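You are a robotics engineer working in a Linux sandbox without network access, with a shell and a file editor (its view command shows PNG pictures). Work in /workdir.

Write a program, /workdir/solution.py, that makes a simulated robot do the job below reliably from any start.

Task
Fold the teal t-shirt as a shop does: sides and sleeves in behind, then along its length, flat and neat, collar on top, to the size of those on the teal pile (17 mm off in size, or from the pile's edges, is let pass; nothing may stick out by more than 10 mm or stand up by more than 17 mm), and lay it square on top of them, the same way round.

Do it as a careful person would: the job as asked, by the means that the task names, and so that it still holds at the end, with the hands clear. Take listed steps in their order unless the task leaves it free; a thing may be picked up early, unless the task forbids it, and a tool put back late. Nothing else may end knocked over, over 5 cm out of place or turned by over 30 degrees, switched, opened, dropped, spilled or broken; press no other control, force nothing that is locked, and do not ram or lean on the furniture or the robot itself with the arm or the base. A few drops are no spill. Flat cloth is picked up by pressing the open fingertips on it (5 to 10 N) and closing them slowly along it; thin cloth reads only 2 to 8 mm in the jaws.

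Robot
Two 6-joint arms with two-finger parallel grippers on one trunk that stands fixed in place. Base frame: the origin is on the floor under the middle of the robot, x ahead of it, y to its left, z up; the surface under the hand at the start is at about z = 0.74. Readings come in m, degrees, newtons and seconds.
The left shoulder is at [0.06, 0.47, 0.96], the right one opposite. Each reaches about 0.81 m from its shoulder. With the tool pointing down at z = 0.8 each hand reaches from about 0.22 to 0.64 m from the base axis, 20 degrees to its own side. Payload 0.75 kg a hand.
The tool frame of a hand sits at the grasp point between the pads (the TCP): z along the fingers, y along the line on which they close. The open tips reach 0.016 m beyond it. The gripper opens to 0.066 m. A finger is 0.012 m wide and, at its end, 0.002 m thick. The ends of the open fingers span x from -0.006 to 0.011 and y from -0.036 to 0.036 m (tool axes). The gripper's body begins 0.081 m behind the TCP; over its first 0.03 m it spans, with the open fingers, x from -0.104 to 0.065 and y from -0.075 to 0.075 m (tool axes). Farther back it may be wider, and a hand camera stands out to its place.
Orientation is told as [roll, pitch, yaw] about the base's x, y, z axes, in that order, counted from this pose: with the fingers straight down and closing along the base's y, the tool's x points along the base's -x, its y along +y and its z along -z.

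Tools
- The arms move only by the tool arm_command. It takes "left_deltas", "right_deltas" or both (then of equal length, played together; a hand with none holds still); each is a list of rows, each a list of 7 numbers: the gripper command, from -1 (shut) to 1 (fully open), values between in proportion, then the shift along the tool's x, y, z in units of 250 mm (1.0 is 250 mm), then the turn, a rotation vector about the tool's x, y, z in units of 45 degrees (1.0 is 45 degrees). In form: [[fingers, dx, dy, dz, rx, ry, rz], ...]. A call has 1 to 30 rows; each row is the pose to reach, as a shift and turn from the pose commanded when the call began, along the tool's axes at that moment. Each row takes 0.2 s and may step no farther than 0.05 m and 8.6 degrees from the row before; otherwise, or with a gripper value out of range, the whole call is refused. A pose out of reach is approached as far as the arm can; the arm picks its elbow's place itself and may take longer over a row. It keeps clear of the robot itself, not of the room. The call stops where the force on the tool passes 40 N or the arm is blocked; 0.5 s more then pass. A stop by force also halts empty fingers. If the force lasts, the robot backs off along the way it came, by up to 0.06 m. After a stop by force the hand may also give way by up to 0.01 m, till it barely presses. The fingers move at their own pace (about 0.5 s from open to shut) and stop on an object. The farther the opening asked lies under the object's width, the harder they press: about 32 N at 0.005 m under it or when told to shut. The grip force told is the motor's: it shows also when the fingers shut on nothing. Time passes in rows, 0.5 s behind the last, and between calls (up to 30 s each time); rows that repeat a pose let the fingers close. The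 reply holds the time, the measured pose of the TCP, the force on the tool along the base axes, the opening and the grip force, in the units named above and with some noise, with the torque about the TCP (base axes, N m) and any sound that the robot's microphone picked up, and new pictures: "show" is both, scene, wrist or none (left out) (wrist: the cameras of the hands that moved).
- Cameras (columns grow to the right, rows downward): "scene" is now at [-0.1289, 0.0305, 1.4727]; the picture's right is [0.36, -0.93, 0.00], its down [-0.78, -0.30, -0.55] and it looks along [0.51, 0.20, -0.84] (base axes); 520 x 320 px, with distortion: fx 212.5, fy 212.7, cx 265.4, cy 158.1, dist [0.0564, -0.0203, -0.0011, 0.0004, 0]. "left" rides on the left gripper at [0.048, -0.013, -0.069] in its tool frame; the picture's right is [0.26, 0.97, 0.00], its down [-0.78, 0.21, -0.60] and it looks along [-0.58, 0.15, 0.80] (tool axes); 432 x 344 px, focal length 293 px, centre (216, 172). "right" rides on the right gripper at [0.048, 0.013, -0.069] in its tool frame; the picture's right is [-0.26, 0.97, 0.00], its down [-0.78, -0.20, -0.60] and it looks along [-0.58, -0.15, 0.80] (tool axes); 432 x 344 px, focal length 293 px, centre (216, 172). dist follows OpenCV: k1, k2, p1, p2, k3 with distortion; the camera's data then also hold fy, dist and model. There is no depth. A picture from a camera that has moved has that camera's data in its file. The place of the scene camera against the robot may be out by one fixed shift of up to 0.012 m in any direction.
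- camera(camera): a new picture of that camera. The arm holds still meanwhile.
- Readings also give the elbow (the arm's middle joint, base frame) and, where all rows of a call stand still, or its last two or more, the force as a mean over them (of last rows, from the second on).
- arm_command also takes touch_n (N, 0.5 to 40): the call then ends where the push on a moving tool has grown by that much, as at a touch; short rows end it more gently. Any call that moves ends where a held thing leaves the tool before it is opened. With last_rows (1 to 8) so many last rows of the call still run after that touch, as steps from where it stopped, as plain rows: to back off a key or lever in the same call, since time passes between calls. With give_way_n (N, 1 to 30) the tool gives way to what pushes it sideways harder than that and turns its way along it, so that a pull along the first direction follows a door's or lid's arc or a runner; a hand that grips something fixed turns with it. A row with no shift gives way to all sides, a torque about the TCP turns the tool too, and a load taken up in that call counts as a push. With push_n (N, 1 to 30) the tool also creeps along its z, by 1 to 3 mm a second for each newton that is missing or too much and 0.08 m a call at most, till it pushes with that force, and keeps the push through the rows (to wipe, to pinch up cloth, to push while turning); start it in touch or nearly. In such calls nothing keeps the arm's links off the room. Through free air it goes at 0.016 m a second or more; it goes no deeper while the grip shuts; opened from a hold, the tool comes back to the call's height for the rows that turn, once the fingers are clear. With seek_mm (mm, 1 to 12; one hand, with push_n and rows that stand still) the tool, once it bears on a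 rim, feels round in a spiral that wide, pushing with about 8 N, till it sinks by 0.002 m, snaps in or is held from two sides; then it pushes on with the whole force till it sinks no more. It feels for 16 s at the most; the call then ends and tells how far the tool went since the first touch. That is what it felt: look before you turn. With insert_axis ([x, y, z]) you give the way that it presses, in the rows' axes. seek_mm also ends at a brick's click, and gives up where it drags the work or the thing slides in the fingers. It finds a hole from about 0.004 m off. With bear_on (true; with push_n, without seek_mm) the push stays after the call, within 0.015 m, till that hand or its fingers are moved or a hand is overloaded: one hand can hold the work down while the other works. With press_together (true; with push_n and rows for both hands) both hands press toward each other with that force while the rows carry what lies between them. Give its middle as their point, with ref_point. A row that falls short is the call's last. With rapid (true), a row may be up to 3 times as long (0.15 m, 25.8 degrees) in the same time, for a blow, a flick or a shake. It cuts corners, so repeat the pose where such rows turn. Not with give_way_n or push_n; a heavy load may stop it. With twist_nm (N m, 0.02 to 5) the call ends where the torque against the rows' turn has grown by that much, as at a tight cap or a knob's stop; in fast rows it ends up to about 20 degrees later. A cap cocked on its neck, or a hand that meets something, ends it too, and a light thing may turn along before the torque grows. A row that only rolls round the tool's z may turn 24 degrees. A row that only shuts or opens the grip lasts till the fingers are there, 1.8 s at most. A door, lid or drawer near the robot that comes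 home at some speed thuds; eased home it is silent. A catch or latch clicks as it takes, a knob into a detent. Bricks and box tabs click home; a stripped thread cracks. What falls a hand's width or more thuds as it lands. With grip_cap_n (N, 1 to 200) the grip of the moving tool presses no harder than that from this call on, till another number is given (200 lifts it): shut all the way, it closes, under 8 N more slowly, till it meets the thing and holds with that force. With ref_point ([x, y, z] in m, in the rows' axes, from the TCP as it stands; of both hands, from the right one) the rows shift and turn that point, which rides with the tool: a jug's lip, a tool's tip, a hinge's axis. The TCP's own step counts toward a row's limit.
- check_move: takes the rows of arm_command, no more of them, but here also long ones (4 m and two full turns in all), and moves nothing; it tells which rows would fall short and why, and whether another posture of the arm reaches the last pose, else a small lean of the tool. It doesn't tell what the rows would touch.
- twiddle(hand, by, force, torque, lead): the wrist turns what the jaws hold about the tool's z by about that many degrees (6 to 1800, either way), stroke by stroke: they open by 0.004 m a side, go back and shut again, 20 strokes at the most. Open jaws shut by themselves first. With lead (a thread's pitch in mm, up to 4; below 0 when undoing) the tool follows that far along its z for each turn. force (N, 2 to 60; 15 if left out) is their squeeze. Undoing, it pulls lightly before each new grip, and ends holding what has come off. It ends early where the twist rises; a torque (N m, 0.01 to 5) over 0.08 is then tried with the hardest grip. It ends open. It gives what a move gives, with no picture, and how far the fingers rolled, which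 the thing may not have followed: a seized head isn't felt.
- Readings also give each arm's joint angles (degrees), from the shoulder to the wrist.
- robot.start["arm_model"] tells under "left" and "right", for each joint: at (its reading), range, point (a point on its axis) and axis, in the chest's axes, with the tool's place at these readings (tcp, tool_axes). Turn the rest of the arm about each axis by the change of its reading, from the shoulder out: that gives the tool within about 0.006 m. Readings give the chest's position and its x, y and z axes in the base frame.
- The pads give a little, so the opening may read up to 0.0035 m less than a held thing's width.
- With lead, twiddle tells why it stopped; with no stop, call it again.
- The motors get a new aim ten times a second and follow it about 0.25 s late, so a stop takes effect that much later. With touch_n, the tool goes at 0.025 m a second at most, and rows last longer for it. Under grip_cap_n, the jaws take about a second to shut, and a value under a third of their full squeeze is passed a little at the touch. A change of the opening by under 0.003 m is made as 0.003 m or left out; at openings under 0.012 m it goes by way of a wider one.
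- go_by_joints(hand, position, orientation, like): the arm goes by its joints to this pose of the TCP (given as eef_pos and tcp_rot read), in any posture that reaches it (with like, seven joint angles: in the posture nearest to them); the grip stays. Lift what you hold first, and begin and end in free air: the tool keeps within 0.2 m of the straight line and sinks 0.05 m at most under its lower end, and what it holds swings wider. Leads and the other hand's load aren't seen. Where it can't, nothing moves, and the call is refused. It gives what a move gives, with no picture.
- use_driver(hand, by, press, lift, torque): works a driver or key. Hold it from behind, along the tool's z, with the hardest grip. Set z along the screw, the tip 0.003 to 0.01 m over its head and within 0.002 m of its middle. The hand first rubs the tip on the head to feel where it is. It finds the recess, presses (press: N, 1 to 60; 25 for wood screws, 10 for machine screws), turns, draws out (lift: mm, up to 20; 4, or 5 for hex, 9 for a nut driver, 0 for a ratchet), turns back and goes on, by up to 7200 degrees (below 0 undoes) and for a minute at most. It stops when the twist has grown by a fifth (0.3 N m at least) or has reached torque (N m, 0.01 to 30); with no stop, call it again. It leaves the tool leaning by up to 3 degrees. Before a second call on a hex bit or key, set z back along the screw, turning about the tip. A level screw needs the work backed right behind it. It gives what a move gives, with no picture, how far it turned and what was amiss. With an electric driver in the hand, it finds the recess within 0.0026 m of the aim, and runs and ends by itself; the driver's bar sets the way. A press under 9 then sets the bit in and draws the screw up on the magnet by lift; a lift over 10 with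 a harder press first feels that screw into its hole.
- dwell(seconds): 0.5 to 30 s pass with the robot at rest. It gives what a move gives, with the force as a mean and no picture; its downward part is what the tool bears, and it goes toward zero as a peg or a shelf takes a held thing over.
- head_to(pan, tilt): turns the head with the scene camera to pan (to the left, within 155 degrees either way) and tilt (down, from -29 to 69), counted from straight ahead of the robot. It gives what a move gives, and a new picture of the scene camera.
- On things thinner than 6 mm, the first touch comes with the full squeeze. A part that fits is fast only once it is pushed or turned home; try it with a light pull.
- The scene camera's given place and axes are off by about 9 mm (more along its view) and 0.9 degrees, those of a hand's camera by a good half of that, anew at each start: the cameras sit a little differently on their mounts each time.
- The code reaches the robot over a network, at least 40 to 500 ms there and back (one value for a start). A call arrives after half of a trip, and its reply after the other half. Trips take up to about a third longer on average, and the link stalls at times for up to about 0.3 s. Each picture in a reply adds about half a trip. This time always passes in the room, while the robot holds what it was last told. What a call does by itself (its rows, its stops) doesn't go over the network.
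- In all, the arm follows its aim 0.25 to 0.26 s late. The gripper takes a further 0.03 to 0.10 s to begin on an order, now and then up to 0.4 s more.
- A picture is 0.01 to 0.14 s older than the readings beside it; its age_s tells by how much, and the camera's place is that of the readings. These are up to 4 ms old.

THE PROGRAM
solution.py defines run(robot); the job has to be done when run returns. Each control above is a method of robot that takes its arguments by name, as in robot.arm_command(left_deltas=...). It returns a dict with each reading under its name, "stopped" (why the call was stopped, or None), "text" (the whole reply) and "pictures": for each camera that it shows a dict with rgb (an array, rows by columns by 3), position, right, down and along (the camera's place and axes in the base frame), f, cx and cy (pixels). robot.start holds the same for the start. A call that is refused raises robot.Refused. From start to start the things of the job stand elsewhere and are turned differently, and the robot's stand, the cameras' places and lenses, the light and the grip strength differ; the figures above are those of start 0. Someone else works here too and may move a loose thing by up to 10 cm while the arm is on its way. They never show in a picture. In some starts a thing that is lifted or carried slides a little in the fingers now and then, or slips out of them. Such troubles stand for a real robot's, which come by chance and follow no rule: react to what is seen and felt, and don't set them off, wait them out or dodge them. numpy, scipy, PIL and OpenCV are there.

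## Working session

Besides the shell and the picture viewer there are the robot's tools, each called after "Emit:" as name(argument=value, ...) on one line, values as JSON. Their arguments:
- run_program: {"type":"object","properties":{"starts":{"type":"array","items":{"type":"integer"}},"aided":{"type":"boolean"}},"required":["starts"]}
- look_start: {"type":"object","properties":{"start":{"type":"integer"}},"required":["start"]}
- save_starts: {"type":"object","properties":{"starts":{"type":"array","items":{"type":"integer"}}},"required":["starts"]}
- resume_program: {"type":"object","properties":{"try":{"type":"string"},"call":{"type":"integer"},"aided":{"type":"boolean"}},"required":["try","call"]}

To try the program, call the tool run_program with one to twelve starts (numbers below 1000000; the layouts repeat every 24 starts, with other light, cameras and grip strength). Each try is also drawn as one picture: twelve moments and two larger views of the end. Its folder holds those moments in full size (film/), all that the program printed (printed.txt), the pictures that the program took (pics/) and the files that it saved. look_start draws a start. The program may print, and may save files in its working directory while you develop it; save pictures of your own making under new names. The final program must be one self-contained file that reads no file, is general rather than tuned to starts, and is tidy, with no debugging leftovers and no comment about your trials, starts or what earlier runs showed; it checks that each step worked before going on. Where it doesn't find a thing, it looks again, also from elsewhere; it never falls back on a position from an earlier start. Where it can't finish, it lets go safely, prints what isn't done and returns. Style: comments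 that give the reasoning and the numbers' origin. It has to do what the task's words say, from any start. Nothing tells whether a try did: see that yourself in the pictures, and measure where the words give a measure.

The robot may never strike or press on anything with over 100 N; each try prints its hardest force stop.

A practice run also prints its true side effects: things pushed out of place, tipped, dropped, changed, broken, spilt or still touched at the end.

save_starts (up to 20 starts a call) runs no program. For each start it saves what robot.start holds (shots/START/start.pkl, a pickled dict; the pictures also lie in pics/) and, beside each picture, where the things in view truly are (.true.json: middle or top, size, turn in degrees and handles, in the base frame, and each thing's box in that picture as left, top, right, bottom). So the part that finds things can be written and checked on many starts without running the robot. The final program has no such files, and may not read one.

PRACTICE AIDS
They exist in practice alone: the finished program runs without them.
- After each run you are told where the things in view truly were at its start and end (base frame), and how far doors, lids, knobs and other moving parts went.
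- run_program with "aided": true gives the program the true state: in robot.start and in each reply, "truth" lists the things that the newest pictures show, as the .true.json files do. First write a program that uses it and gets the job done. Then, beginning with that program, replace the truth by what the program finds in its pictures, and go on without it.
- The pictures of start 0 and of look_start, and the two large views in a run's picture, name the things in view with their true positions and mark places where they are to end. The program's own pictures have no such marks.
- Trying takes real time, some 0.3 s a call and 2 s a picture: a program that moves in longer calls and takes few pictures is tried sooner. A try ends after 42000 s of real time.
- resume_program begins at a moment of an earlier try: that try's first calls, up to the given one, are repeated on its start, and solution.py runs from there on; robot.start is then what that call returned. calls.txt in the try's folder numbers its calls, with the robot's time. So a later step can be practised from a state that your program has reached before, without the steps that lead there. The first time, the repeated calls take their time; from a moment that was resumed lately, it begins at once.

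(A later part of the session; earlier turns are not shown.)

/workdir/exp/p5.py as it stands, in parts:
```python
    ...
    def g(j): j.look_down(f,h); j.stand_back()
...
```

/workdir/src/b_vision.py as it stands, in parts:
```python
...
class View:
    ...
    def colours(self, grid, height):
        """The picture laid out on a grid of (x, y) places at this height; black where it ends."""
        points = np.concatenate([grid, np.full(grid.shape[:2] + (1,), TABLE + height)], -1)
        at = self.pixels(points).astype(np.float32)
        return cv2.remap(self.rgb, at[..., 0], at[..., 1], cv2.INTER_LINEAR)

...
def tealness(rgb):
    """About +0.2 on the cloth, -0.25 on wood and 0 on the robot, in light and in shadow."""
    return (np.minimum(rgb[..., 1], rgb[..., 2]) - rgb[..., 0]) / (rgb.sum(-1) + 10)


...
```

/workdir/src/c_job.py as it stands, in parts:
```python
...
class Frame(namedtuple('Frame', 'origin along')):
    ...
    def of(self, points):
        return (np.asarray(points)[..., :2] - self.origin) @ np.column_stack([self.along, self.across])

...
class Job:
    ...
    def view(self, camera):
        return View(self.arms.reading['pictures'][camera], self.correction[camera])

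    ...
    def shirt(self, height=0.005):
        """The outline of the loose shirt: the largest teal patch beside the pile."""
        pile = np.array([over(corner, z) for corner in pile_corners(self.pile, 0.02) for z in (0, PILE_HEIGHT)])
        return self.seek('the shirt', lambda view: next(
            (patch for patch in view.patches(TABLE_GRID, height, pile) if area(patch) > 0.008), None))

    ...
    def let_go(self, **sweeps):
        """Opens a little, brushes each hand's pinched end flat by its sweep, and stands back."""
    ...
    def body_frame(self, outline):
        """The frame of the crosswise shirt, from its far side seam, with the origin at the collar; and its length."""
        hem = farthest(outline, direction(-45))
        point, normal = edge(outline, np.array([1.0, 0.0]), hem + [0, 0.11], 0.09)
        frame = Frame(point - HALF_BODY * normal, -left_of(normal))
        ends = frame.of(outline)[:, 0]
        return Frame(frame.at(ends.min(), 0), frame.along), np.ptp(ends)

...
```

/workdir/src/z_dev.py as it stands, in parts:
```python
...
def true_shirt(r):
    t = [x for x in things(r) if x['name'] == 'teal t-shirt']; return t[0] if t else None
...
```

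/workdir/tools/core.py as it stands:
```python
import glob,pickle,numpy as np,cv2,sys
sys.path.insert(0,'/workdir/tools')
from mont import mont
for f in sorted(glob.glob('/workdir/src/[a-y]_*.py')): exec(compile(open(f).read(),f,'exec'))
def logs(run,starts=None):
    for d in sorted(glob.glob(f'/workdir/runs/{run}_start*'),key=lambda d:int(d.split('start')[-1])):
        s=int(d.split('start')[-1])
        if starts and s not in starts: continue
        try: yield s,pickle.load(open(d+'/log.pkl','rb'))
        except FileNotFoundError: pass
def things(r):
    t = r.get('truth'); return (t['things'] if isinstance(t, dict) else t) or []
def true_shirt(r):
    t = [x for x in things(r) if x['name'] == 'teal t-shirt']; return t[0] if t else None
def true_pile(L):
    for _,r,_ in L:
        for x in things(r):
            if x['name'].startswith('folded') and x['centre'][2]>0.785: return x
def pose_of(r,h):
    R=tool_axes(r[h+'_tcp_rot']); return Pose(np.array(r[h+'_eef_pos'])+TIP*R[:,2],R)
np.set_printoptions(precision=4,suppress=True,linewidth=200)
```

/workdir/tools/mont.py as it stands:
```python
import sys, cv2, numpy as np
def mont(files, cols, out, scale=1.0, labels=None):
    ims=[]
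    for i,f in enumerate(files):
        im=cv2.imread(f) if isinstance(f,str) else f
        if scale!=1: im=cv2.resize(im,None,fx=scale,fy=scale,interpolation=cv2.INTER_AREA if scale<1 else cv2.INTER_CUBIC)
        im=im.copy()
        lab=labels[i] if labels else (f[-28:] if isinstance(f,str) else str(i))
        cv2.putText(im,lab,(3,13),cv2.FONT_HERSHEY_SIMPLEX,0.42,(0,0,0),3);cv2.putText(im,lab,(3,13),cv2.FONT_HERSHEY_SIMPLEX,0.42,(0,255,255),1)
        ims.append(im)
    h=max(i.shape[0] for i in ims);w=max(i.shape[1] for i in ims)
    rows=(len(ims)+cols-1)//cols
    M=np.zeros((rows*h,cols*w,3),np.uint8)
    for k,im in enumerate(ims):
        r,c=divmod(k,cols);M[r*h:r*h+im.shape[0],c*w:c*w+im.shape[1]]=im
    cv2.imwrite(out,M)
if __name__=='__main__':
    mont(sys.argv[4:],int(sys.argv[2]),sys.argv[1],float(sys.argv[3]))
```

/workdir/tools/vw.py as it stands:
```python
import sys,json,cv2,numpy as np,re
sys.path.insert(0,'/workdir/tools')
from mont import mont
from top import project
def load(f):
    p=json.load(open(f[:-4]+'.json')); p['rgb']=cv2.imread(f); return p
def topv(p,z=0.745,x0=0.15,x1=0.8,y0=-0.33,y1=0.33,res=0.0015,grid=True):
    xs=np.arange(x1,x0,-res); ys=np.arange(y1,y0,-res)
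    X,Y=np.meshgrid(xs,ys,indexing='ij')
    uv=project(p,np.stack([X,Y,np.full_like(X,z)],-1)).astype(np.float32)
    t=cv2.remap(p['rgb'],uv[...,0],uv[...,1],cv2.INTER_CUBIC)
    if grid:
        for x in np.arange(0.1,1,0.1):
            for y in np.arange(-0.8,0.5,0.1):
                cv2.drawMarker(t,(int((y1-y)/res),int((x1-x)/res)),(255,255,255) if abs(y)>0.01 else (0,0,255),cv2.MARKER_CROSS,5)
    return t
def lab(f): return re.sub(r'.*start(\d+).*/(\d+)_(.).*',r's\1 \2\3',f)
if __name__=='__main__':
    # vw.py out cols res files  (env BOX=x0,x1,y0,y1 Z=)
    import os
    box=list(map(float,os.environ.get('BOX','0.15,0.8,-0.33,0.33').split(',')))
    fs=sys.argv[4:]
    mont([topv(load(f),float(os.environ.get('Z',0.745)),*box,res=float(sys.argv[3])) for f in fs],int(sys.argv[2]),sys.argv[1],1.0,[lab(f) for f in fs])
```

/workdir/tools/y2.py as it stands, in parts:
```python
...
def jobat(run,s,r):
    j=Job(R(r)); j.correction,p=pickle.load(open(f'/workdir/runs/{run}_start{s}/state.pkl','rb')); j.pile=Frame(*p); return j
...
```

View /tmp/laid.png

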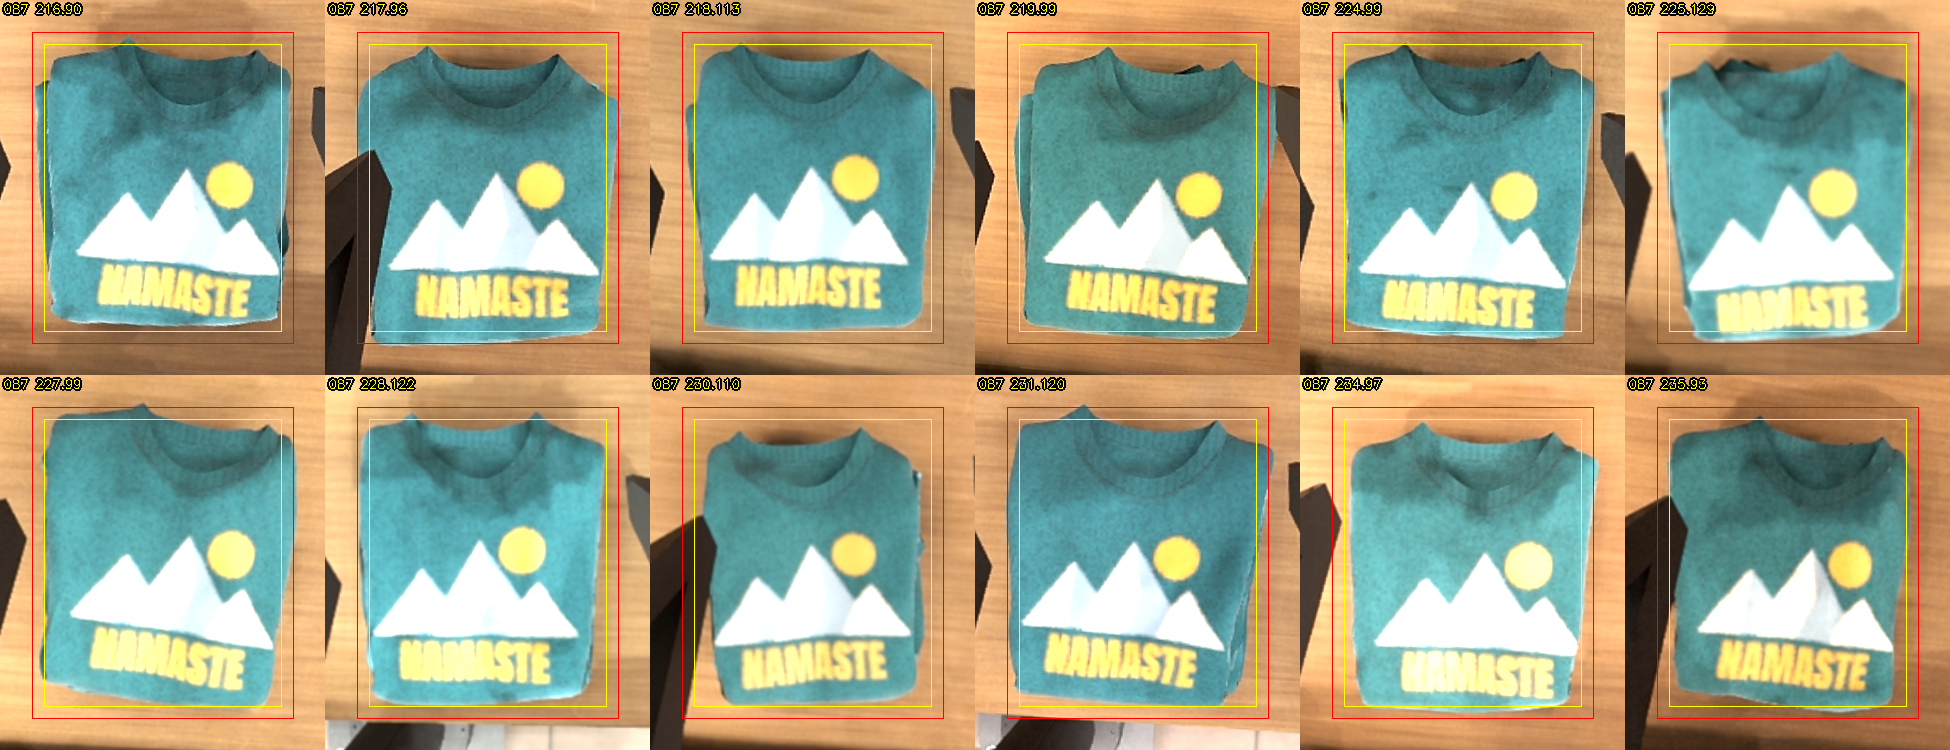

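View /tmp/half.png

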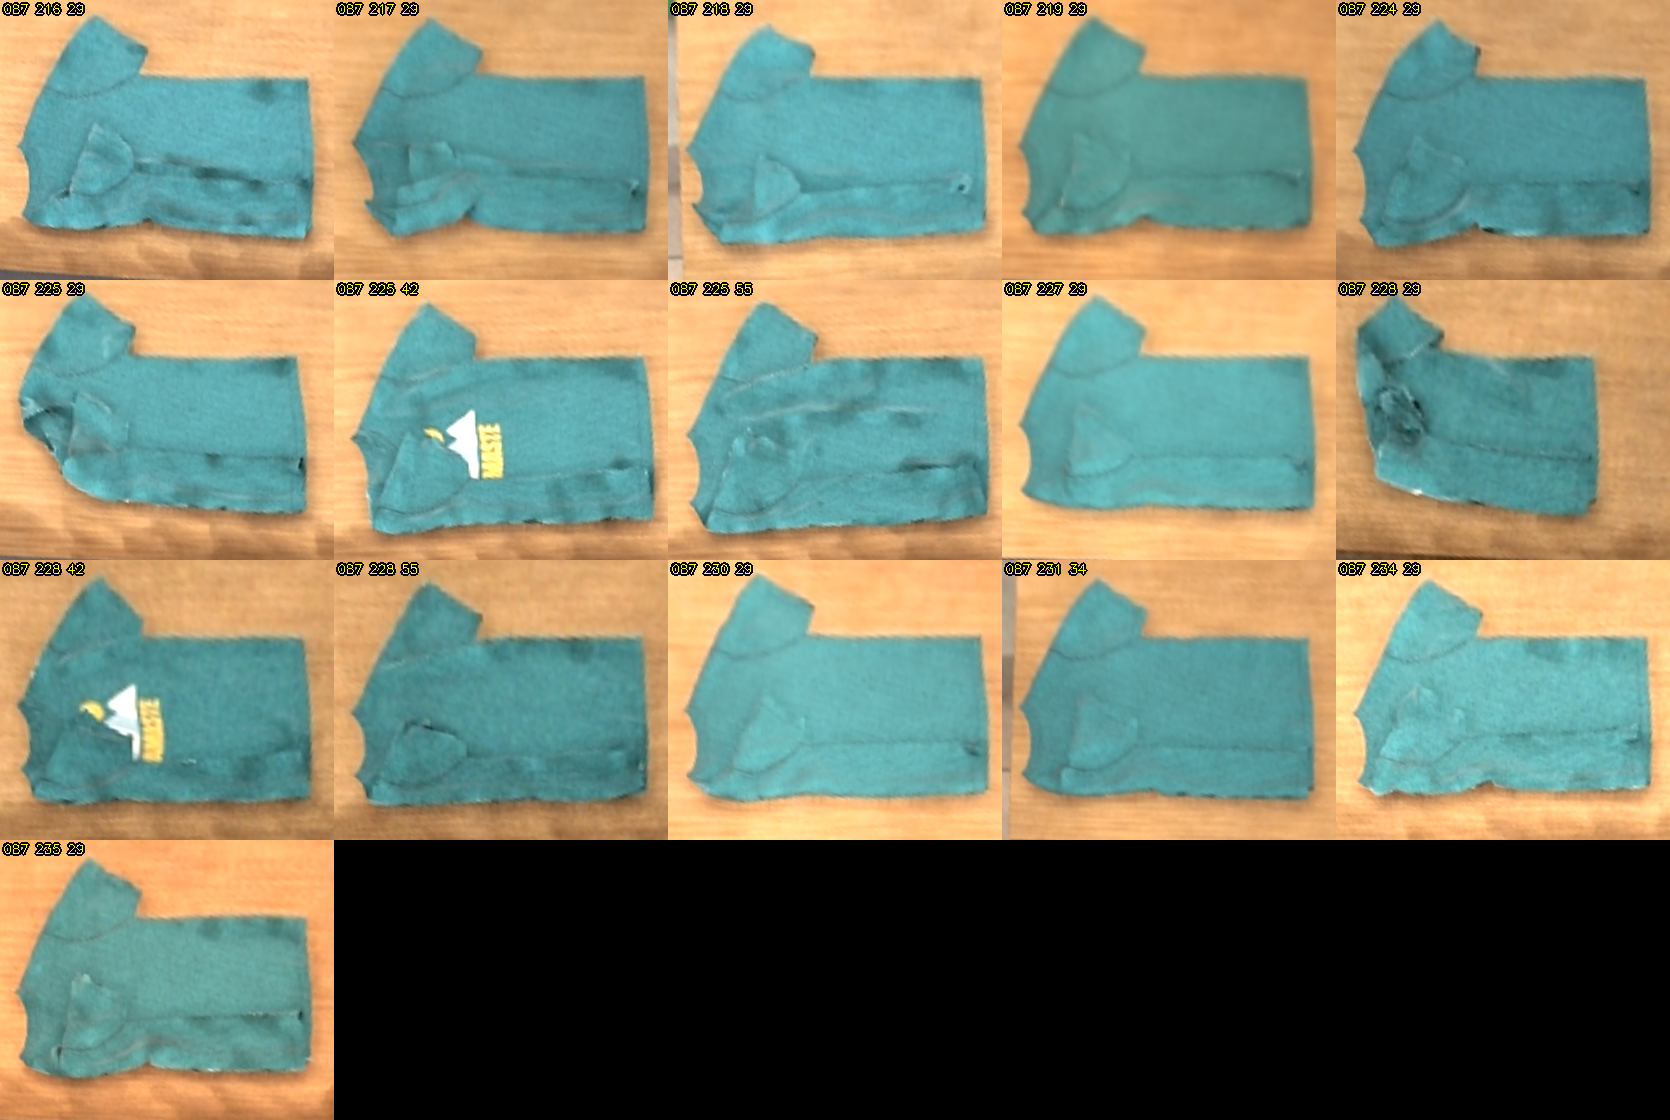

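```bash
cd /workdir && python3 tools/z5.py 087; cp /tmp/a.png /tmp/z5.png; cat tools/y4.py; cat tools/pics.py; grep -B1 -A6 "stopped in row" runs/087_start227/log.txt | cut -c1-400; grep -h "body_frame" runs/087_start*/log.txt
```

```text
216 strip len 432 W [180 182 183 180 174 167 170] hems [[-394, -1], [-410, -17]] cuffs [[-114, 53], [-71, -22]]
216 fold  len 223 W [188 191 201 201 201 196 141] hems [[1, 40], [10, 6]] cuffs [[-114, 51], [-68, -22]]
216 stage len 216 W [184 190 194 194 192 189  56] hems [[4, 41], [10, 6]] cuffs [[-113, 50], [-69, -24]]
216 laid  len 231 W [204 202 200 196 195 188 181] hems [[-13, 65], [-30, -23]] cuffs [[-69, 65], [-73, -5]]
217 strip len 429 W [191 191 182 172 165 171 170] hems [[-389, -30], [-382, -55]] cuffs [[-90, 16], [-64, -27]]
217 fold  len 205 W [203 197 190 189 187 183   0] hems [[6, 23], [-6, 6]] cuffs [[-90, 10], [-57, -32]]
217 stage len 216 W [199 201 195 191 187 183  62] hems [[9, 25], [-5, 7]] cuffs [[-87, 16], [-59, -28]]
217 laid  len 246 W [206 208 204 177 179 180 173] hems [[-31, 46], [-14, -42]] cuffs [[-54, 1], [-69, -36]]
218 strip len 432 W [171 174 175 175 171 172 170] hems [[-405, -21], [-393, -50]] cuffs [[-119, 7], [-106, -71]]
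218 fold  len 212 W [189 187 187 190 187 189   0] hems [[4, 6], [-17, -22]] cuffs [[-119, 7], [-101, -69]]
218 stage len 212 W [175 176 176 177 181 181   0] hems [[5, 4], [-17, -22]] cuffs [[-118, 11], [-105, -64]]
218 laid  len 230 W [190 200 196 188 180 175 173] hems [[-17, 43], [-38, -76]] cuffs [[-86, 15], [-87, -54]]
219 strip len 425 W [175 179 177 170 160 157 159] hems [[-398, -23], [-399, -39]] cuffs [[-84, 43], [-83, -41]]
219 fold  len 208 W [174 178 178 181 183 181   0] hems [[-3, 10], [-2, 1]] cuffs [[-83, 42], [-72, -40]]
219 stage len 210 W [180 182 181 177 178 180   0] hems [[-1, 11], [-2, 1]] cuffs [[-83, 46], [-76, -37]]
219 laid  len 228 W [204 206 201 191 181 178 171] hems [[-15, 77], [-25, -32]] cuffs [[-59, 52], [-81, -24]]
224 strip len 432 W [190 190 187 179 172 172 173] hems [[-408, -2], [-403, -28]] cuffs [[-83, 42], [-100, -17]]
224 fold  len 216 W [196 196 197 195 191 186  69] hems [[15, 35], [-5, 2]] cuffs [[-84, 41], [-88, -18]]
224 stage len 215 W [187 186 185 183 180 179  82] hems [[18, 35], [-5, 2]] cuffs [[-83, 41], [-89, -18]]
224 laid  len 230 W [204 197 194 189 184 177 176] hems [[-9, 46], [-32, -41]] cuffs [[-62, 51], [-100, -28]]
225 strip len 440 W [183 184 181 178 173 170 167] hems [[-407, -12], [-409, -26]] cuffs [[-67, 39], [-92, -65]]
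225 fold  len 225 W [184 186 188 191 192 190 178] hems [[16, 10], [16, -15]] cuffs [[-69, 38], [-87, -71]]
225 stage len 225 W [182 183 184 184 184 184 176] hems [[17, 10], [14, -15]] cuffs [[-68, 38], [-87, -71]]
225 laid  len 228 W [199 198 192 186 180 175 159] hems [[-11, 33], [-49, -66]] cuffs [[-49, 30], [-92, -63]]
227 strip len 432 W [173 179 179 176 170 165 164] hems [[-403, 21], [-406, 1]] cuffs [[-70, 56], [-70, -32]]
227 fold  len 207 W [180 186 188 187 183 182   0] hems [[-8, 29], [-10, 10]] cuffs [[-72, 55], [-60, -29]]
227 stage len 221 W [181 185 189 190 190 190 183] hems [[-4, 30], [-9, 11]] cuffs [[-68, 58], [-62, -25]]
227 laid  len 236 W [201 200 199 194 188 186 184] hems [[-15, 99], [-33, -23]] cuffs [[-63, 63], [-68, -5]]
228 strip len 429 W [182 180 176 172 169 166 163] hems [[-404, -8], [-396, -13]] cuffs [[-87, 19], [-87, -61]]
228 fold  len 214 W [181 179 178 178 177 174   0] hems [[4, 6], [-1, -5]] cuffs [[-86, 20], [-80, -61]]
228 stage len 218 W [182 182 179 174 169 168  64] hems [[4, 6], [-2, -6]] cuffs [[-86, 25], [-86, -56]]
228 laid  len 234 W [195 194 192 188 185 180 173] hems [[-30, 30], [-29, -50]] cuffs [[-72, 10], [-89, -48]]
230 strip len 435 W [161 169 166 164 163 164 166] hems [[-399, -29], [-398, -57]] cuffs [[-116, 31], [-94, -76]]
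230 fold  len 214 W [165 170 172 179 180 179   0] hems [[0, -9], [-13, -29]] cuffs [[-117, 26], [-85, -76]]
230 stage len 206 W [161 164 169 179 177 168   0] hems [[0, -9], [-17, -27]] cuffs [[-112, 39], [-96, -66]]
230 laid  len 218 W [172 173 170 169 169 161 134] hems [[-22, 25], [-46, -67]] cuffs [[-67, 50], [-78, -62]]
231 strip len 431 W [172 176 177 174 168 162 164] hems [[-400, -22], [-416, -21]] cuffs [[-73, 55], [-73, -52]]
231 fold  len 214 W [167 176 175 174 177 180   0] hems [[-1, 21], [0, -23]] cuffs [[-75, 53], [-62, -52]]
231 stage len 222 W [176 178 182 182 180 180  99] hems [[2, 22], [-4, -25]] cuffs [[-70, 60], [-71, -44]]
231 laid  len 235 W [206 206 202 195 188 189 177] hems [[-28, 34], [-18, -90]] cuffs [[-54, 55], [-68, -40]]
234 strip len 433 W [175 177 178 178 173 168 167] hems [[-412, 25], [-400, 11]] cuffs [[-73, 75], [-80, -23]]
234 fold  len 220 W [184 185 188 192 188 187 105] hems [[7, 50], [9, 8]] cuffs [[-71, 76], [-74, -23]]
234 stage len 220 W [188 183 183 180 178 176 165] hems [[9, 50], [9, 7]] cuffs [[-70, 76], [-76, -22]]
234 laid  len 228 W [195 193 189 184 180 174 164] hems [[-25, 45], [-16, -52]] cuffs [[-49, 66], [-83, -26]]
235 strip len 427 W [174 181 178 176 168 164 165] hems [[-412, -1], [-400, -19]] cuffs [[-84, 51], [-81, -37]]
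235 fold  len 209 W [173 179 178 179 180 187   0] hems [[8, 26], [-6, -8]] cuffs [[-88, 51], [-78, -38]]
235 stage len 217 W [180 186 185 180 179 177 105] hems [[13, 27], [-7, -9]] cuffs [[-80, 60], [-82, -29]]
235 laid  len 231 W [191 192 178 180 174 175 169] hems [[-4, 95], [-32, -45]] cuffs [[-77, 60], [-72, -7]]
exec(open('tools/y2.py').read().split("if __name__")[0])
mm=lambda v:np.round(1000*np.asarray(v)).astype(int)
ims=[];labs=[]
for run in sys.argv[1].split(','):
  for s,L in logs(run):
    for i,(t,r,_) in enumerate(L):
        if 'smooth.press.stand_back' in t and 'scene' in (r.get('pictures') or {}):
            j=jobat(run,s,r)
            try: o=j.shirt(); f,l=j.body_frame(o)
            except Trouble as e: print(run,s,i,e); continue
            cuff=f.of(farthest(o,unit(f.across-0.35*f.along)))
            pl=np.array([0.01,0.02,0.03,0.04,0.05,0.06,0.1,0.2,0.3,0.4])
            print(run,s,i,j.half_folded(),'len',mm(l),'cuff',mm(cuff),'near',mm(f.rim(o,-1,pl)),'far',mm(f.rim(o,1,pl[:6])),'tipacross',mm(f.of(farthest(o,-f.along))[1]))
            u,v=np.meshgrid(np.arange(0.28,-0.14,-0.0015),np.arange(-0.03,0.47,0.0015),indexing='ij'); G=f.origin+v[...,None]*f.along+u[...,None]*f.across
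            ims.append(np.ascontiguousarray(np.clip(j.view('scene').colours(G,0.005)*1.3,0,255).astype(np.uint8)[...,::-1])); labs.append(f'{run} {s} {i}')
mont(ims,5,'/tmp/a.png',1.0,labs)
# pics.py out cols scale run cam tagregex[:k] [starts]   -> montage of pictures in log.pkl; cam 'top' = rectified scene
import sys,pickle,re,glob,os,cv2,numpy as np
sys.path.insert(0,'/workdir/tools')
from mont import mont
from vw import topv
out,cols,scale,run=sys.argv[1],int(sys.argv[2]),float(sys.argv[3]),sys.argv[4]
specs=sys.argv[5].split(',')
ds=sorted(glob.glob(f'/workdir/runs/{run}_start*'),key=lambda d:int(d.split('start')[-1]))
if len(sys.argv)>6: ds=[f'/workdir/runs/{run}_start{s}' for s in sys.argv[6].split(',')]
box=list(map(float,os.environ.get('BOX','0.18,0.72,-0.29,0.29').split(',')))
crop=os.environ.get('CROP')
ims=[];labs=[]
for d in ds:
    try: L=pickle.load(open(d+'/log.pkl','rb'))
    except Exception as e: continue
    v=open(d+'/log.txt').readline().split()[1:2]
    for sp in specs:
        cam,tag,*k=sp.split(':')
        c={'top':'scene','s':'scene','l':'left','r':'right','tl':'left','tr':'right'}[cam]
        hits=[(t,r['pictures'][c]) for t,r,_ in L if re.search(tag,t) and c in (r.get('pictures') or {})]
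        if k:
            try: hits=[hits[int(k[0])]]
            except IndexError: hits=[]
        if not hits and len(specs)>1 and ims: ims.append(np.zeros_like(ims[-1])); labs.append('')
        for t,p in hits:
            p=dict(p); p['rgb']=np.ascontiguousarray(p['rgb'][...,::-1])
            if cam[0]=='t': im=topv(p,float(os.environ.get('Z',0.745)),*box,res=0.002/scale)
            else:
                im=p['rgb']
                if crop: x0,y0,x1,y1=map(int,crop.split(',')); im=im[y0:y1,x0:x1]
                im=cv2.resize(im,None,fx=scale,fy=scale,interpolation=cv2.INTER_AREA if scale<1 else cv2.INTER_CUBIC)
            ims.append(im); labs.append(f"s{d.split('start')[-1]} v{''.join(v)} {t}")
mont(ims,cols,out,1.0,labs)
     shirt [[0.299, 0.143, 0.745], [0.296, 0.123, 0.743], [0.369, 0.142, 0.744], [0.33, 0.069, 0.763]] [0.283, 0.117, 0.742] 0.775
[56] fetch_pile.slide.press! right t=166.7 real=2240 stopped in row 11 (right hand): the force on the tool passed its limit at 40 N (the readings are from after the stop); the commanded pose is now the measured one 
     right tip [0.3622, -0.3814, 0.7984] [0.3, -0.8, 8.2] err [-2, -73, -16] F [-2.7, -0.5, 10.0] gap 0.0  
     shirt [[0.299, 0.143, 0.745], [0.296, 0.123, 0.743], [0.369, 0.142, 0.744], [0.33, 0.069, 0.763]] [0.283, 0.117, 0.742] 0.775
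[57] fetch_pile.slide.press.stand_back right t=169.5 real=2245  
     right tip [0.299, -0.4473, 1.1123] [0.9, -24.3, 19.5] err [-1, 3, -8] F [0.2, -0.7, -1.1] gap 0.0655  
     shirt [[0.299, 0.143, 0.745], [0.296, 0.123, 0.743], [0.369, 0.142, 0.744], [0.33, 0.069, 0.763]] [0.283, 0.117, 0.742] 0.775
  > folded -> F(0.356,-0.388,8.1)
  > body_frame -> F(0.394,0.260,-95.3) 0.4099
  > body_frame -> F(0.344,0.328,-86.2) 0.4402
  > body_frame -> F(0.403,0.232,-94.6) 0.4144
  > body_frame -> F(0.364,0.337,-89.3) 0.442
  > body_frame -> F(0.440,0.257,-101.0) 0.4395
  > body_frame -> F(0.380,0.340,-91.8) 0.4472
  > body_frame -> F(0.398,0.235,-97.2) 0.4069
  > body_frame -> F(0.354,0.326,-87.6) 0.4335
  > body_frame -> F(0.434,0.251,-100.3) 0.4322
  > body_frame -> F(0.370,0.335,-89.3) 0.4402
  > body_frame -> F(0.393,0.231,-93.9) 0.3957
  > body_frame -> F(0.351,0.324,-87.5) 0.4283
  > body_frame -> F(0.442,0.254,-100.2) 0.4407
  > body_frame -> F(0.389,0.344,-92.0) 0.4491
  > body_frame -> F(0.422,0.260,-94.7) 0.4388
  > body_frame -> F(0.391,0.340,-92.7) 0.4507
  > body_frame -> F(0.392,0.251,-95.0) 0.4161
  > body_frame -> F(0.360,0.328,-88.3) 0.4379
  > body_frame -> F(0.351,0.213,-90.9) 0.3648
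  > body_frame -> F(0.347,0.257,-86.5) 0.3629
  > body_frame -> F(0.394,0.256,-94.8) 0.4292
  > body_frame -> F(0.372,0.336,-90.2) 0.4344
  > body_frame -> F(0.384,0.256,-91.8) 0.4277
  > body_frame -> F(0.375,0.333,-90.9) 0.4392
  > body_frame -> F(0.424,0.260,-96.0) 0.4381
  > body_frame -> F(0.372,0.340,-90.1) 0.4483
  > body_frame -> F(0.380,0.243,-93.9) 0.4008
  > body_frame -> F(0.364,0.329,-88.6) 0.4371
  > body_frame -> F(0.384,0.229,-94.8) 0.4026
  > body_frame -> F(0.372,0.334,-89.7) 0.4401
  > body_frame -> F(0.379,0.248,-94.5) 0.4045
  > body_frame -> F(0.358,0.326,-88.2) 0.4351
```

```bash
cd /workdir && for r in 086 087; do for d in runs/${r}_start*; do echo $d $(grep -h "body_frame" $d/log.txt | head -2 | cut -c18-); done; done; BOX=0.2,0.74,-0.26,0.34 python3 tools/pics.py /tmp/a.png 6 1.0 087 'top:fold_near_side.let_go.stand_back:0'; BOX=0.2,0.74,-0.26,0.34 python3 tools/pics.py /tmp/b.png 6 1.0 086 'top:fold_near_side.let_go.stand_back:0'; python3 -c "
import cv2,numpy as np
a=cv2.imread('/tmp/a.png');b=cv2.imread('/tmp/b.png');cv2.imwrite('/tmp/c.png',np.vstack([a,b]))"
```

```text
runs/086_start200 F(0.441,0.252,-98.9) 0.4276 F(0.374,0.336,-89.8) 0.4439
runs/086_start201 F(0.398,0.236,-92.7) 0.407 F(0.381,0.341,-90.7) 0.4468
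runs/086_start202 F(0.445,0.247,-97.4) 0.437 F(0.381,0.339,-90.9) 0.4447
runs/086_start203 F(0.414,0.248,-94.6) 0.4217 F(0.373,0.334,-89.8) 0.442
runs/086_start204 F(0.377,0.234,-92.2) 0.4047 F(0.371,0.334,-89.9) 0.4399
runs/086_start205 F(0.396,0.250,-93.1) 0.4156 F(0.362,0.333,-88.6) 0.4407
runs/086_start206 F(0.419,0.239,-94.3) 0.4149 F(0.376,0.347,-90.7) 0.4514
runs/086_start207 F(0.395,0.230,-94.0) 0.3902 F(0.389,0.326,-92.9) 0.4337
runs/086_start208 F(0.381,0.230,-89.6) 0.4021 F(0.380,0.338,-90.4) 0.4419
runs/086_start209 F(0.417,0.238,-95.8) 0.4154 F(0.373,0.334,-89.9) 0.442
runs/086_start210 F(0.396,0.236,-93.1) 0.4011 F(0.380,0.335,-90.8) 0.4426
runs/086_start211 F(0.398,0.246,-92.9) 0.4131 F(0.366,0.331,-88.5) 0.4386
runs/087_start216 F(0.394,0.260,-95.3) 0.4099 F(0.344,0.328,-86.2) 0.4402
runs/087_start217 F(0.403,0.232,-94.6) 0.4144 F(0.364,0.337,-89.3) 0.442
runs/087_start218 F(0.440,0.257,-101.0) 0.4395 F(0.380,0.340,-91.8) 0.4472
runs/087_start219 F(0.398,0.235,-97.2) 0.4069 F(0.354,0.326,-87.6) 0.4335
runs/087_start224 F(0.434,0.251,-100.3) 0.4322 F(0.370,0.335,-89.3) 0.4402
runs/087_start225 F(0.393,0.231,-93.9) 0.3957 F(0.351,0.324,-87.5) 0.4283
runs/087_start227 F(0.392,0.251,-95.0) 0.4161 F(0.360,0.328,-88.3) 0.4379
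runs/087_start228 F(0.351,0.213,-90.9) 0.3648 F(0.347,0.257,-86.5) 0.3629
runs/087_start230 F(0.424,0.260,-96.0) 0.4381 F(0.372,0.340,-90.1) 0.4483
runs/087_start231 F(0.380,0.243,-93.9) 0.4008 F(0.364,0.329,-88.6) 0.4371
runs/087_start234 F(0.384,0.229,-94.8) 0.4026 F(0.372,0.334,-89.7) 0.4401
runs/087_start235 F(0.379,0.248,-94.5) 0.4045 F(0.358,0.326,-88.2) 0.4351
```

View /tmp/c.png

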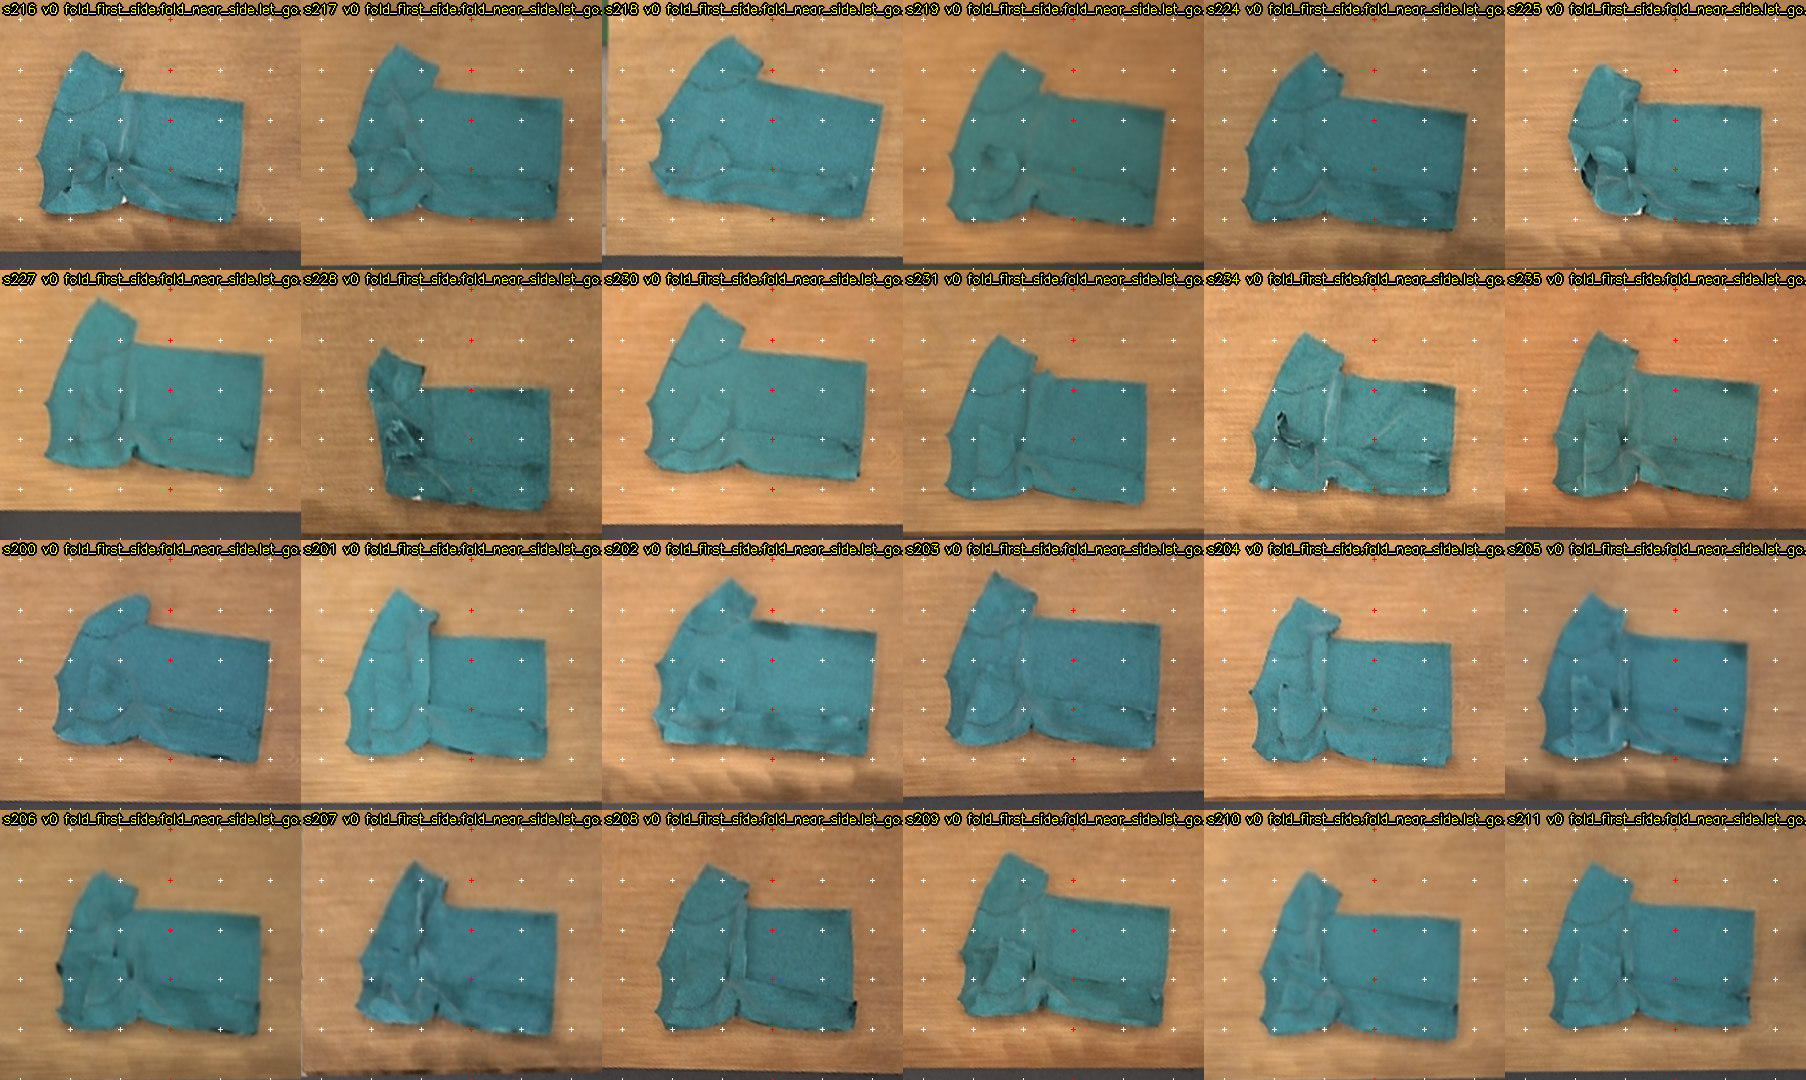

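```bash
cd /workdir && cat > tools/a1.py <<'EOF'
exec(open('tools/y2.py').read().split("if __name__")[0])
mm=lambda v:np.round(1000*np.asarray(v)).astype(int)
ims=[];labs=[]
for run in sys.argv[1].split(','):
  for s,L in logs(run):
    i=[i for i,(t,r,_) in enumerate(L) if 'fold_near_side.let_go.stand_back' in t and 'scene' in (r.get('pictures') or {})][0]
    j=jobat(run,s,L[i][1]); f,l=j.body_frame(j.shirt()); T=true_shirt(L[i][1])
    k=[k for k in range(i,len(L)) if 'smooth.press!' in L[k][0]][0]
    print(run,s,'len',mm(l),'cuffs',mm(f.of(np.array(T['own_corners'])[2:])).tolist(),'neck',mm(f.of(np.array(T['neck']))),'finger',mm(f.of(pose_of(L[k-1][1],'left').tip)))
    u,v=np.meshgrid(np.arange(0.12,-0.12,-0.0008),np.arange(-0.02,0.2,0.0008),indexing='ij'); G=f.origin+v[...,None]*f.along+u[...,None]*f.across
    im=j.view('scene').colours(G,0.005); g=im[...,1]; m=np.median(g[tealness(im)>0.1]); im=np.ascontiguousarray(np.clip((im-0.55*m)*128/(0.45*m),0,255).astype(np.uint8)[...,::-1])
    for (a,b),c in (((0.055,0.01),(0,0,255)),((0.035,0.06),(0,255,255)),((0.033,0.015),(255,255,255))): cv2.circle(im,(round((a+0.02)/0.0008),round((0.12-b)/0.0008)),4,c,1)
    ims.append(im); labs.append(f'{s} {mm(l)}')
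mont(ims,6,'/tmp/a.png',1.0,labs)
EOF
python3 tools/a1.py 086,087
```

```text
086 200 len 428 cuffs [[93, 41], [137, 156]] neck [ 22 -22] finger [54 11]
086 201 len 407 cuffs [[73, 56], [95, 232]] neck [16 -9] finger [53  7]
086 202 len 437 cuffs [[78, 36], [126, 205]] neck [16 -9] finger [55 11]
086 203 len 422 cuffs [[82, 51], [80, 236]] neck [ 13 -11] finger [54 10]
086 204 len 405 cuffs [[72, 58], [82, 243]] neck [12  4] finger [51  9]
086 205 len 416 cuffs [[74, 55], [88, 216]] neck [ 13 -22] finger [55  8]
086 206 len 415 cuffs [[98, 40], [81, 209]] neck [ 22 -17] finger [54  8]
086 207 len 390 cuffs [[70, 59], [89, 246]] neck [ 6 10] finger [57 14]
086 208 len 402 cuffs [[86, 51], [96, 238]] neck [13  0] finger [53  8]
086 209 len 415 cuffs [[109, 45], [68, 231]] neck [13 -9] finger [53 11]
086 210 len 401 cuffs [[71, 54], [79, 231]] neck [10 -4] finger [58  7]
086 211 len 413 cuffs [[71, 64], [73, 232]] neck [ 11 -16] finger [51  9]
087 216 len 410 cuffs [[120, 42], [64, 221]] neck [ 16 -29] finger [31 57]
087 217 len 414 cuffs [[101, 20], [69, 234]] neck [18  1] finger [33 60]
087 218 len 440 cuffs [[136, 17], [114, 223]] neck [17  1] finger [33 60]
087 219 len 407 cuffs [[84, 42], [66, 233]] neck [  8 -14] finger [32 61]
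087 224 len 432 cuffs [[99, 32], [107, 212]] neck [ 21 -21] finger [33 59]
087 225 len 396 cuffs [[75, 40], [51, 217]] neck [91 20] finger [35 58]
087 227 len 416 cuffs [[76, 54], [74, 235]] neck [ 10 -12] finger [32 57]
087 228 len 365 cuffs [[68, 81], [32, 230]] neck [121  25] finger [34 58]
087 230 len 438 cuffs [[134, 33], [91, 230]] neck [ 21 -13] finger [34 61]
087 231 len 401 cuffs [[77, 52], [82, 242]] neck [ 7 -6] finger [34 57]
087 234 len 403 cuffs [[64, 58], [80, 235]] neck [ 8 -8] finger [35 56]
087 235 len 404 cuffs [[82, 47], [61, 228]] neck [  8 -17] finger [35 58]
```

View /tmp/a.png

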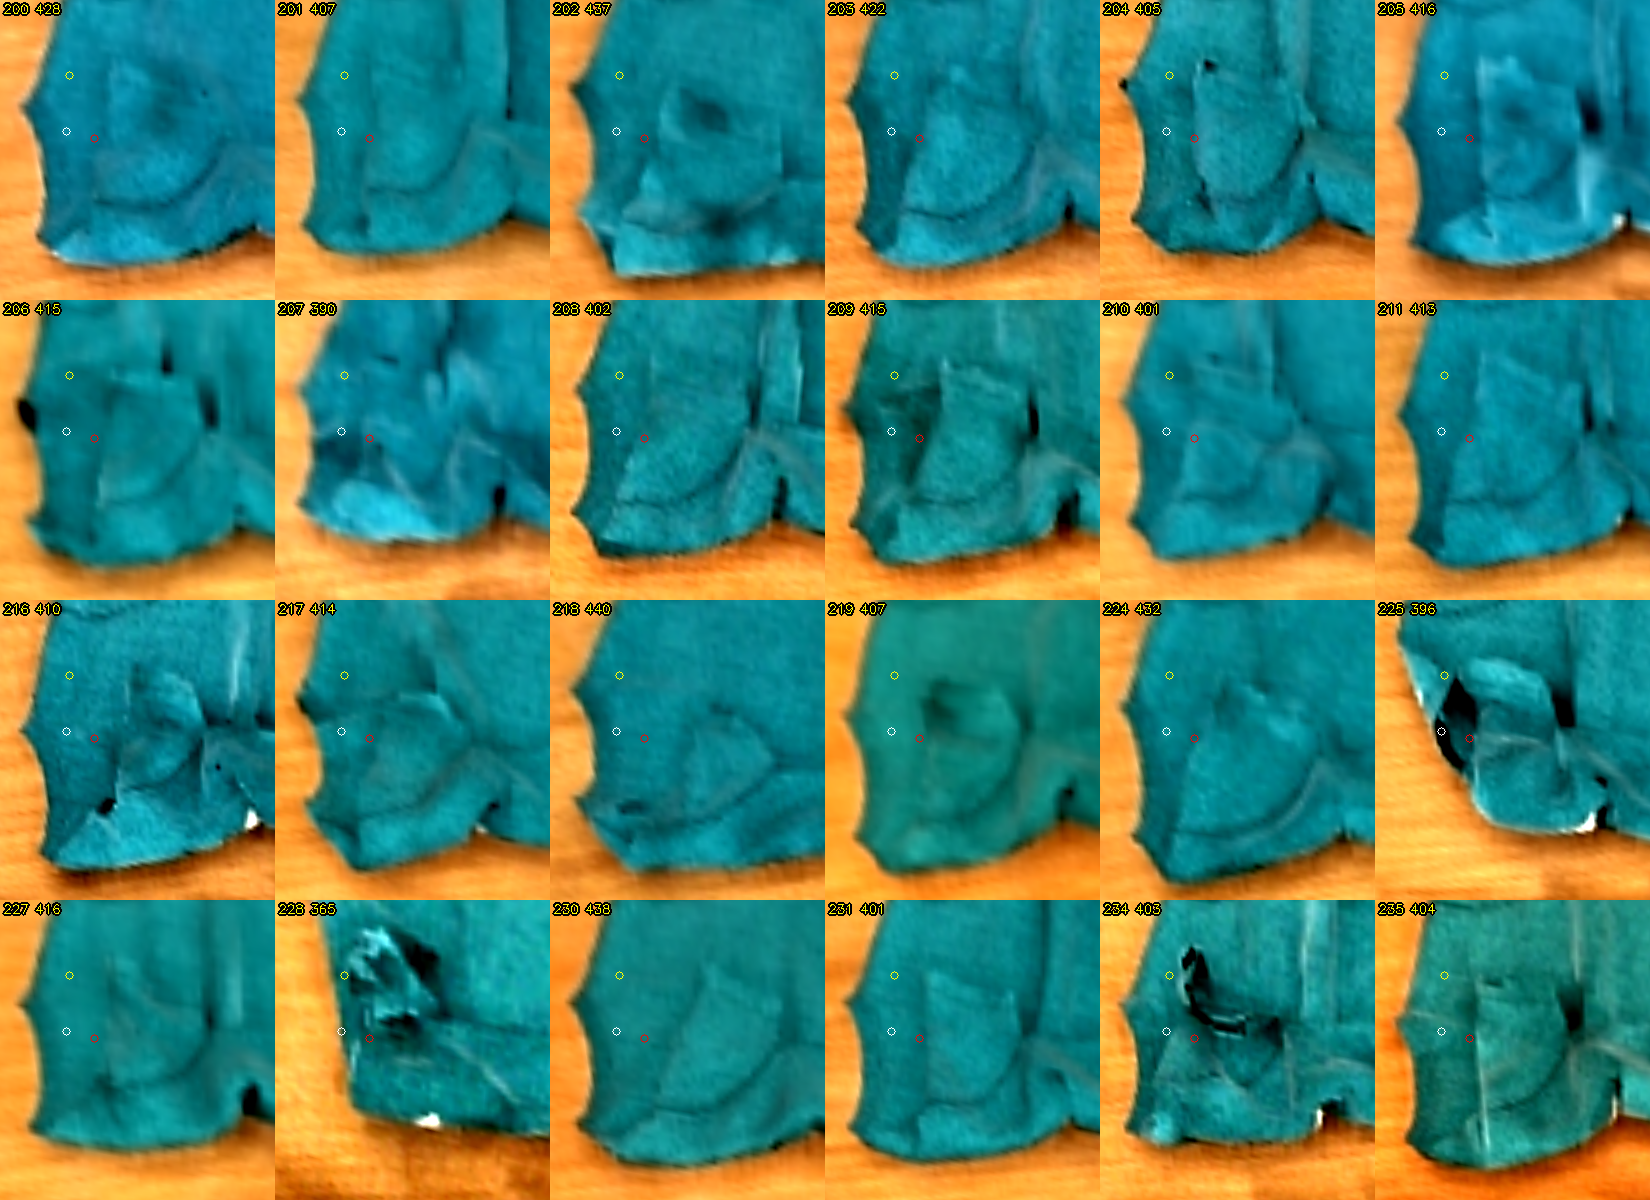

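```bash
cd /workdir && python3 - <<'EOF'
exec(open('tools/core.py').read())
for s,L in logs('087'):
    k=[i for i,(t,r,_) in enumerate(L) if 'pat.stand_back' in t][-1]
    T=true_shirt(L[k][1])
    if s==216:
        print(T); print([x for x in things(L[k][1]) if x['name'].startswith('fold')][:1])
    print(s,T.get('size'),T.get('yaw'))
EOF
grep -h "TELL patted" runs/087_start*/log.txt; sed -n 1,30p tools/y2.py
```

```text
{'name': 'teal t-shirt', 'centre': [0.37, -0.193, 0.813], 'corners': [[0.274, -0.113, 0.823], [0.275, -0.284, 0.814], [0.469, -0.293, 0.804], [0.454, -0.087, 0.806]], 'top_z': 0.834, 'own_corners': [[0.46, -0.152, 0.811], [0.451, -0.241, 0.811], [0.404, -0.157, 0.823], [0.407, -0.227, 0.816]], 'lies_open': 0.29, 'neck': [0.479, -0.215, 0.804]}
[{'name': 'folded teal t-shirt', 'centre': [0.373, -0.194, 0.792], 'size': [0.189, 0.229, 0.021], 'yaw': -91.0, 'tilt': 0, 'foot_top_z': [0.782, 0.802]}]
216 None None
217 None None
218 None None
219 None None
224 None None
225 None None
227 None None
228 None None
230 None None
231 None None
234 None None
235 None None
TELL patted [0.373, -0.194, 0.792] -91.0 [[-100, 79, 21], [-96, -92, 12], [98, -97, 2], [79, 108, 4]] 0.834
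TELL patted [0.373, -0.186, 0.792] -88.0 [[-115, 85, 17], [-105, -86, 11], [73, -97, 18], [82, 98, 2]] 0.832
TELL patted [0.377, -0.176, 0.792] -85.0 [[-107, 87, 13], [-100, -84, 10], [76, -94, 14], [105, 88, 8]] 0.833
TELL patted [0.371, -0.194, 0.792] -87.0 [[-110, -82, 9], [86, -108, 3], [96, 85, 6], [-104, 91, 13]] 0.832
TELL patted [0.377, -0.211, 0.792] -84.0 [[-108, 86, 15], [-112, -81, 17], [85, -100, 6], [87, 99, 10]] 0.834
TELL patted [0.38, -0.182, 0.792] -87.0 [[-116, 71, 13], [-99, -88, 10], [88, -92, 6], [74, 106, 5]] 0.834
TELL patted [0.373, -0.195, 0.792] -88.0 [[-104, -80, 15], [104, -95, 5], [108, 90, 7], [-92, 92, 13]] 0.834
TELL patted [0.384, -0.193, 0.792] -91.0 [[-103, 86, 13], [-99, -75, 12], [101, -89, 3], [103, 103, 9]] 0.834
TELL patted [0.378, -0.181, 0.792] -87.0 [[-107, 76, 8], [-99, -84, 16], [94, -75, 12], [102, 86, 5]] 0.835
TELL patted [0.382, -0.183, 0.792] -89.0 [[-105, -67, 21], [89, -98, 17], [107, 96, 6], [-99, 95, 16]] 0.833
TELL patted [0.374, -0.186, 0.792] -89.0 [[-110, 75, 16], [-103, -83, 7], [86, -103, 15], [95, 85, 9]] 0.833
TELL patted [0.368, -0.189, 0.792] -86.0 [[-99, 85, 13], [-106, -82, 12], [100, -87, 7], [93, 99, 15]] 0.838
exec(open('tools/core.py').read())
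class R:
    def __init__(s,r): s.start=r
def jobat(run,s,r):
    j=Job(R(r)); j.correction,p=pickle.load(open(f'/workdir/runs/{run}_start{s}/state.pkl','rb')); j.pile=Frame(*p); return j
if __name__=='__main__':
 for run in sys.argv[1].split(','):
  for s,L in logs(run):
    k=[i for i,(t,r,_) in enumerate(L) if 'fold_far_side' in t]
    if not k: continue
    pin=[i for i in k if 'pinch!' in L[i][0]][-1]; car=[i for i in k if 'carry' in L[i][0]][-1]; end=k[-1]
    j=jobat(run,s,L[pin][1]); _,f=j.near_fold_frame(); tips={h:f.of(j.arms.tip(h)) for h in HANDS}
    T=true_shirt(L[pin][1]); oc=np.array(T['own_corners'])
    far=lambda a:a[np.argmax(a[:,0])]
    tc,th=f.of(far(oc[2:])),f.of(far(oc[:2]))
    out=[]
    for i in (car,end):
        o=jobat(run,s,L[i][1]).shirt(0.008); pl=np.array([-0.12,-0.06,0,0.06,0.12,0.18])
        a,c=f.of(o).T
        W=[np.ptp(c[np.abs(a-p)<0.005]) if (np.abs(a-p)<0.005).any() else 0 for p in pl]; N=np.min(c[np.abs(a)<0.005])
        out.append((np.round(1000*np.array(W)).astype(int).tolist(),round(1000*N)))
    j2=jobat(run,s,L[car][1]); oc2=np.array(true_shirt(L[car][1])['own_corners']); ic=2+np.argmax(oc[2:,0]); ih=np.argmax(oc[:2,0])
    oc3=np.array(true_shirt(L[end][1])['own_corners'])
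    mm=lambda v:round(1000*v)
    print(run,s,*out,'| tip/true at pinch',mm(tips['left'][1]),mm(tc[1]),mm(tips['right'][1]),mm(th[1]),'| at end',mm(f.of(j2.arms.tip('left'))[1]),mm(f.of(oc2[ic])[1]),mm(f.of(oc3[ic])[1]),'/',mm(f.of(j2.arms.tip('right'))[1]),mm(f.of(oc2[ih])[1]),mm(f.of(oc3[ih])[1]))
```

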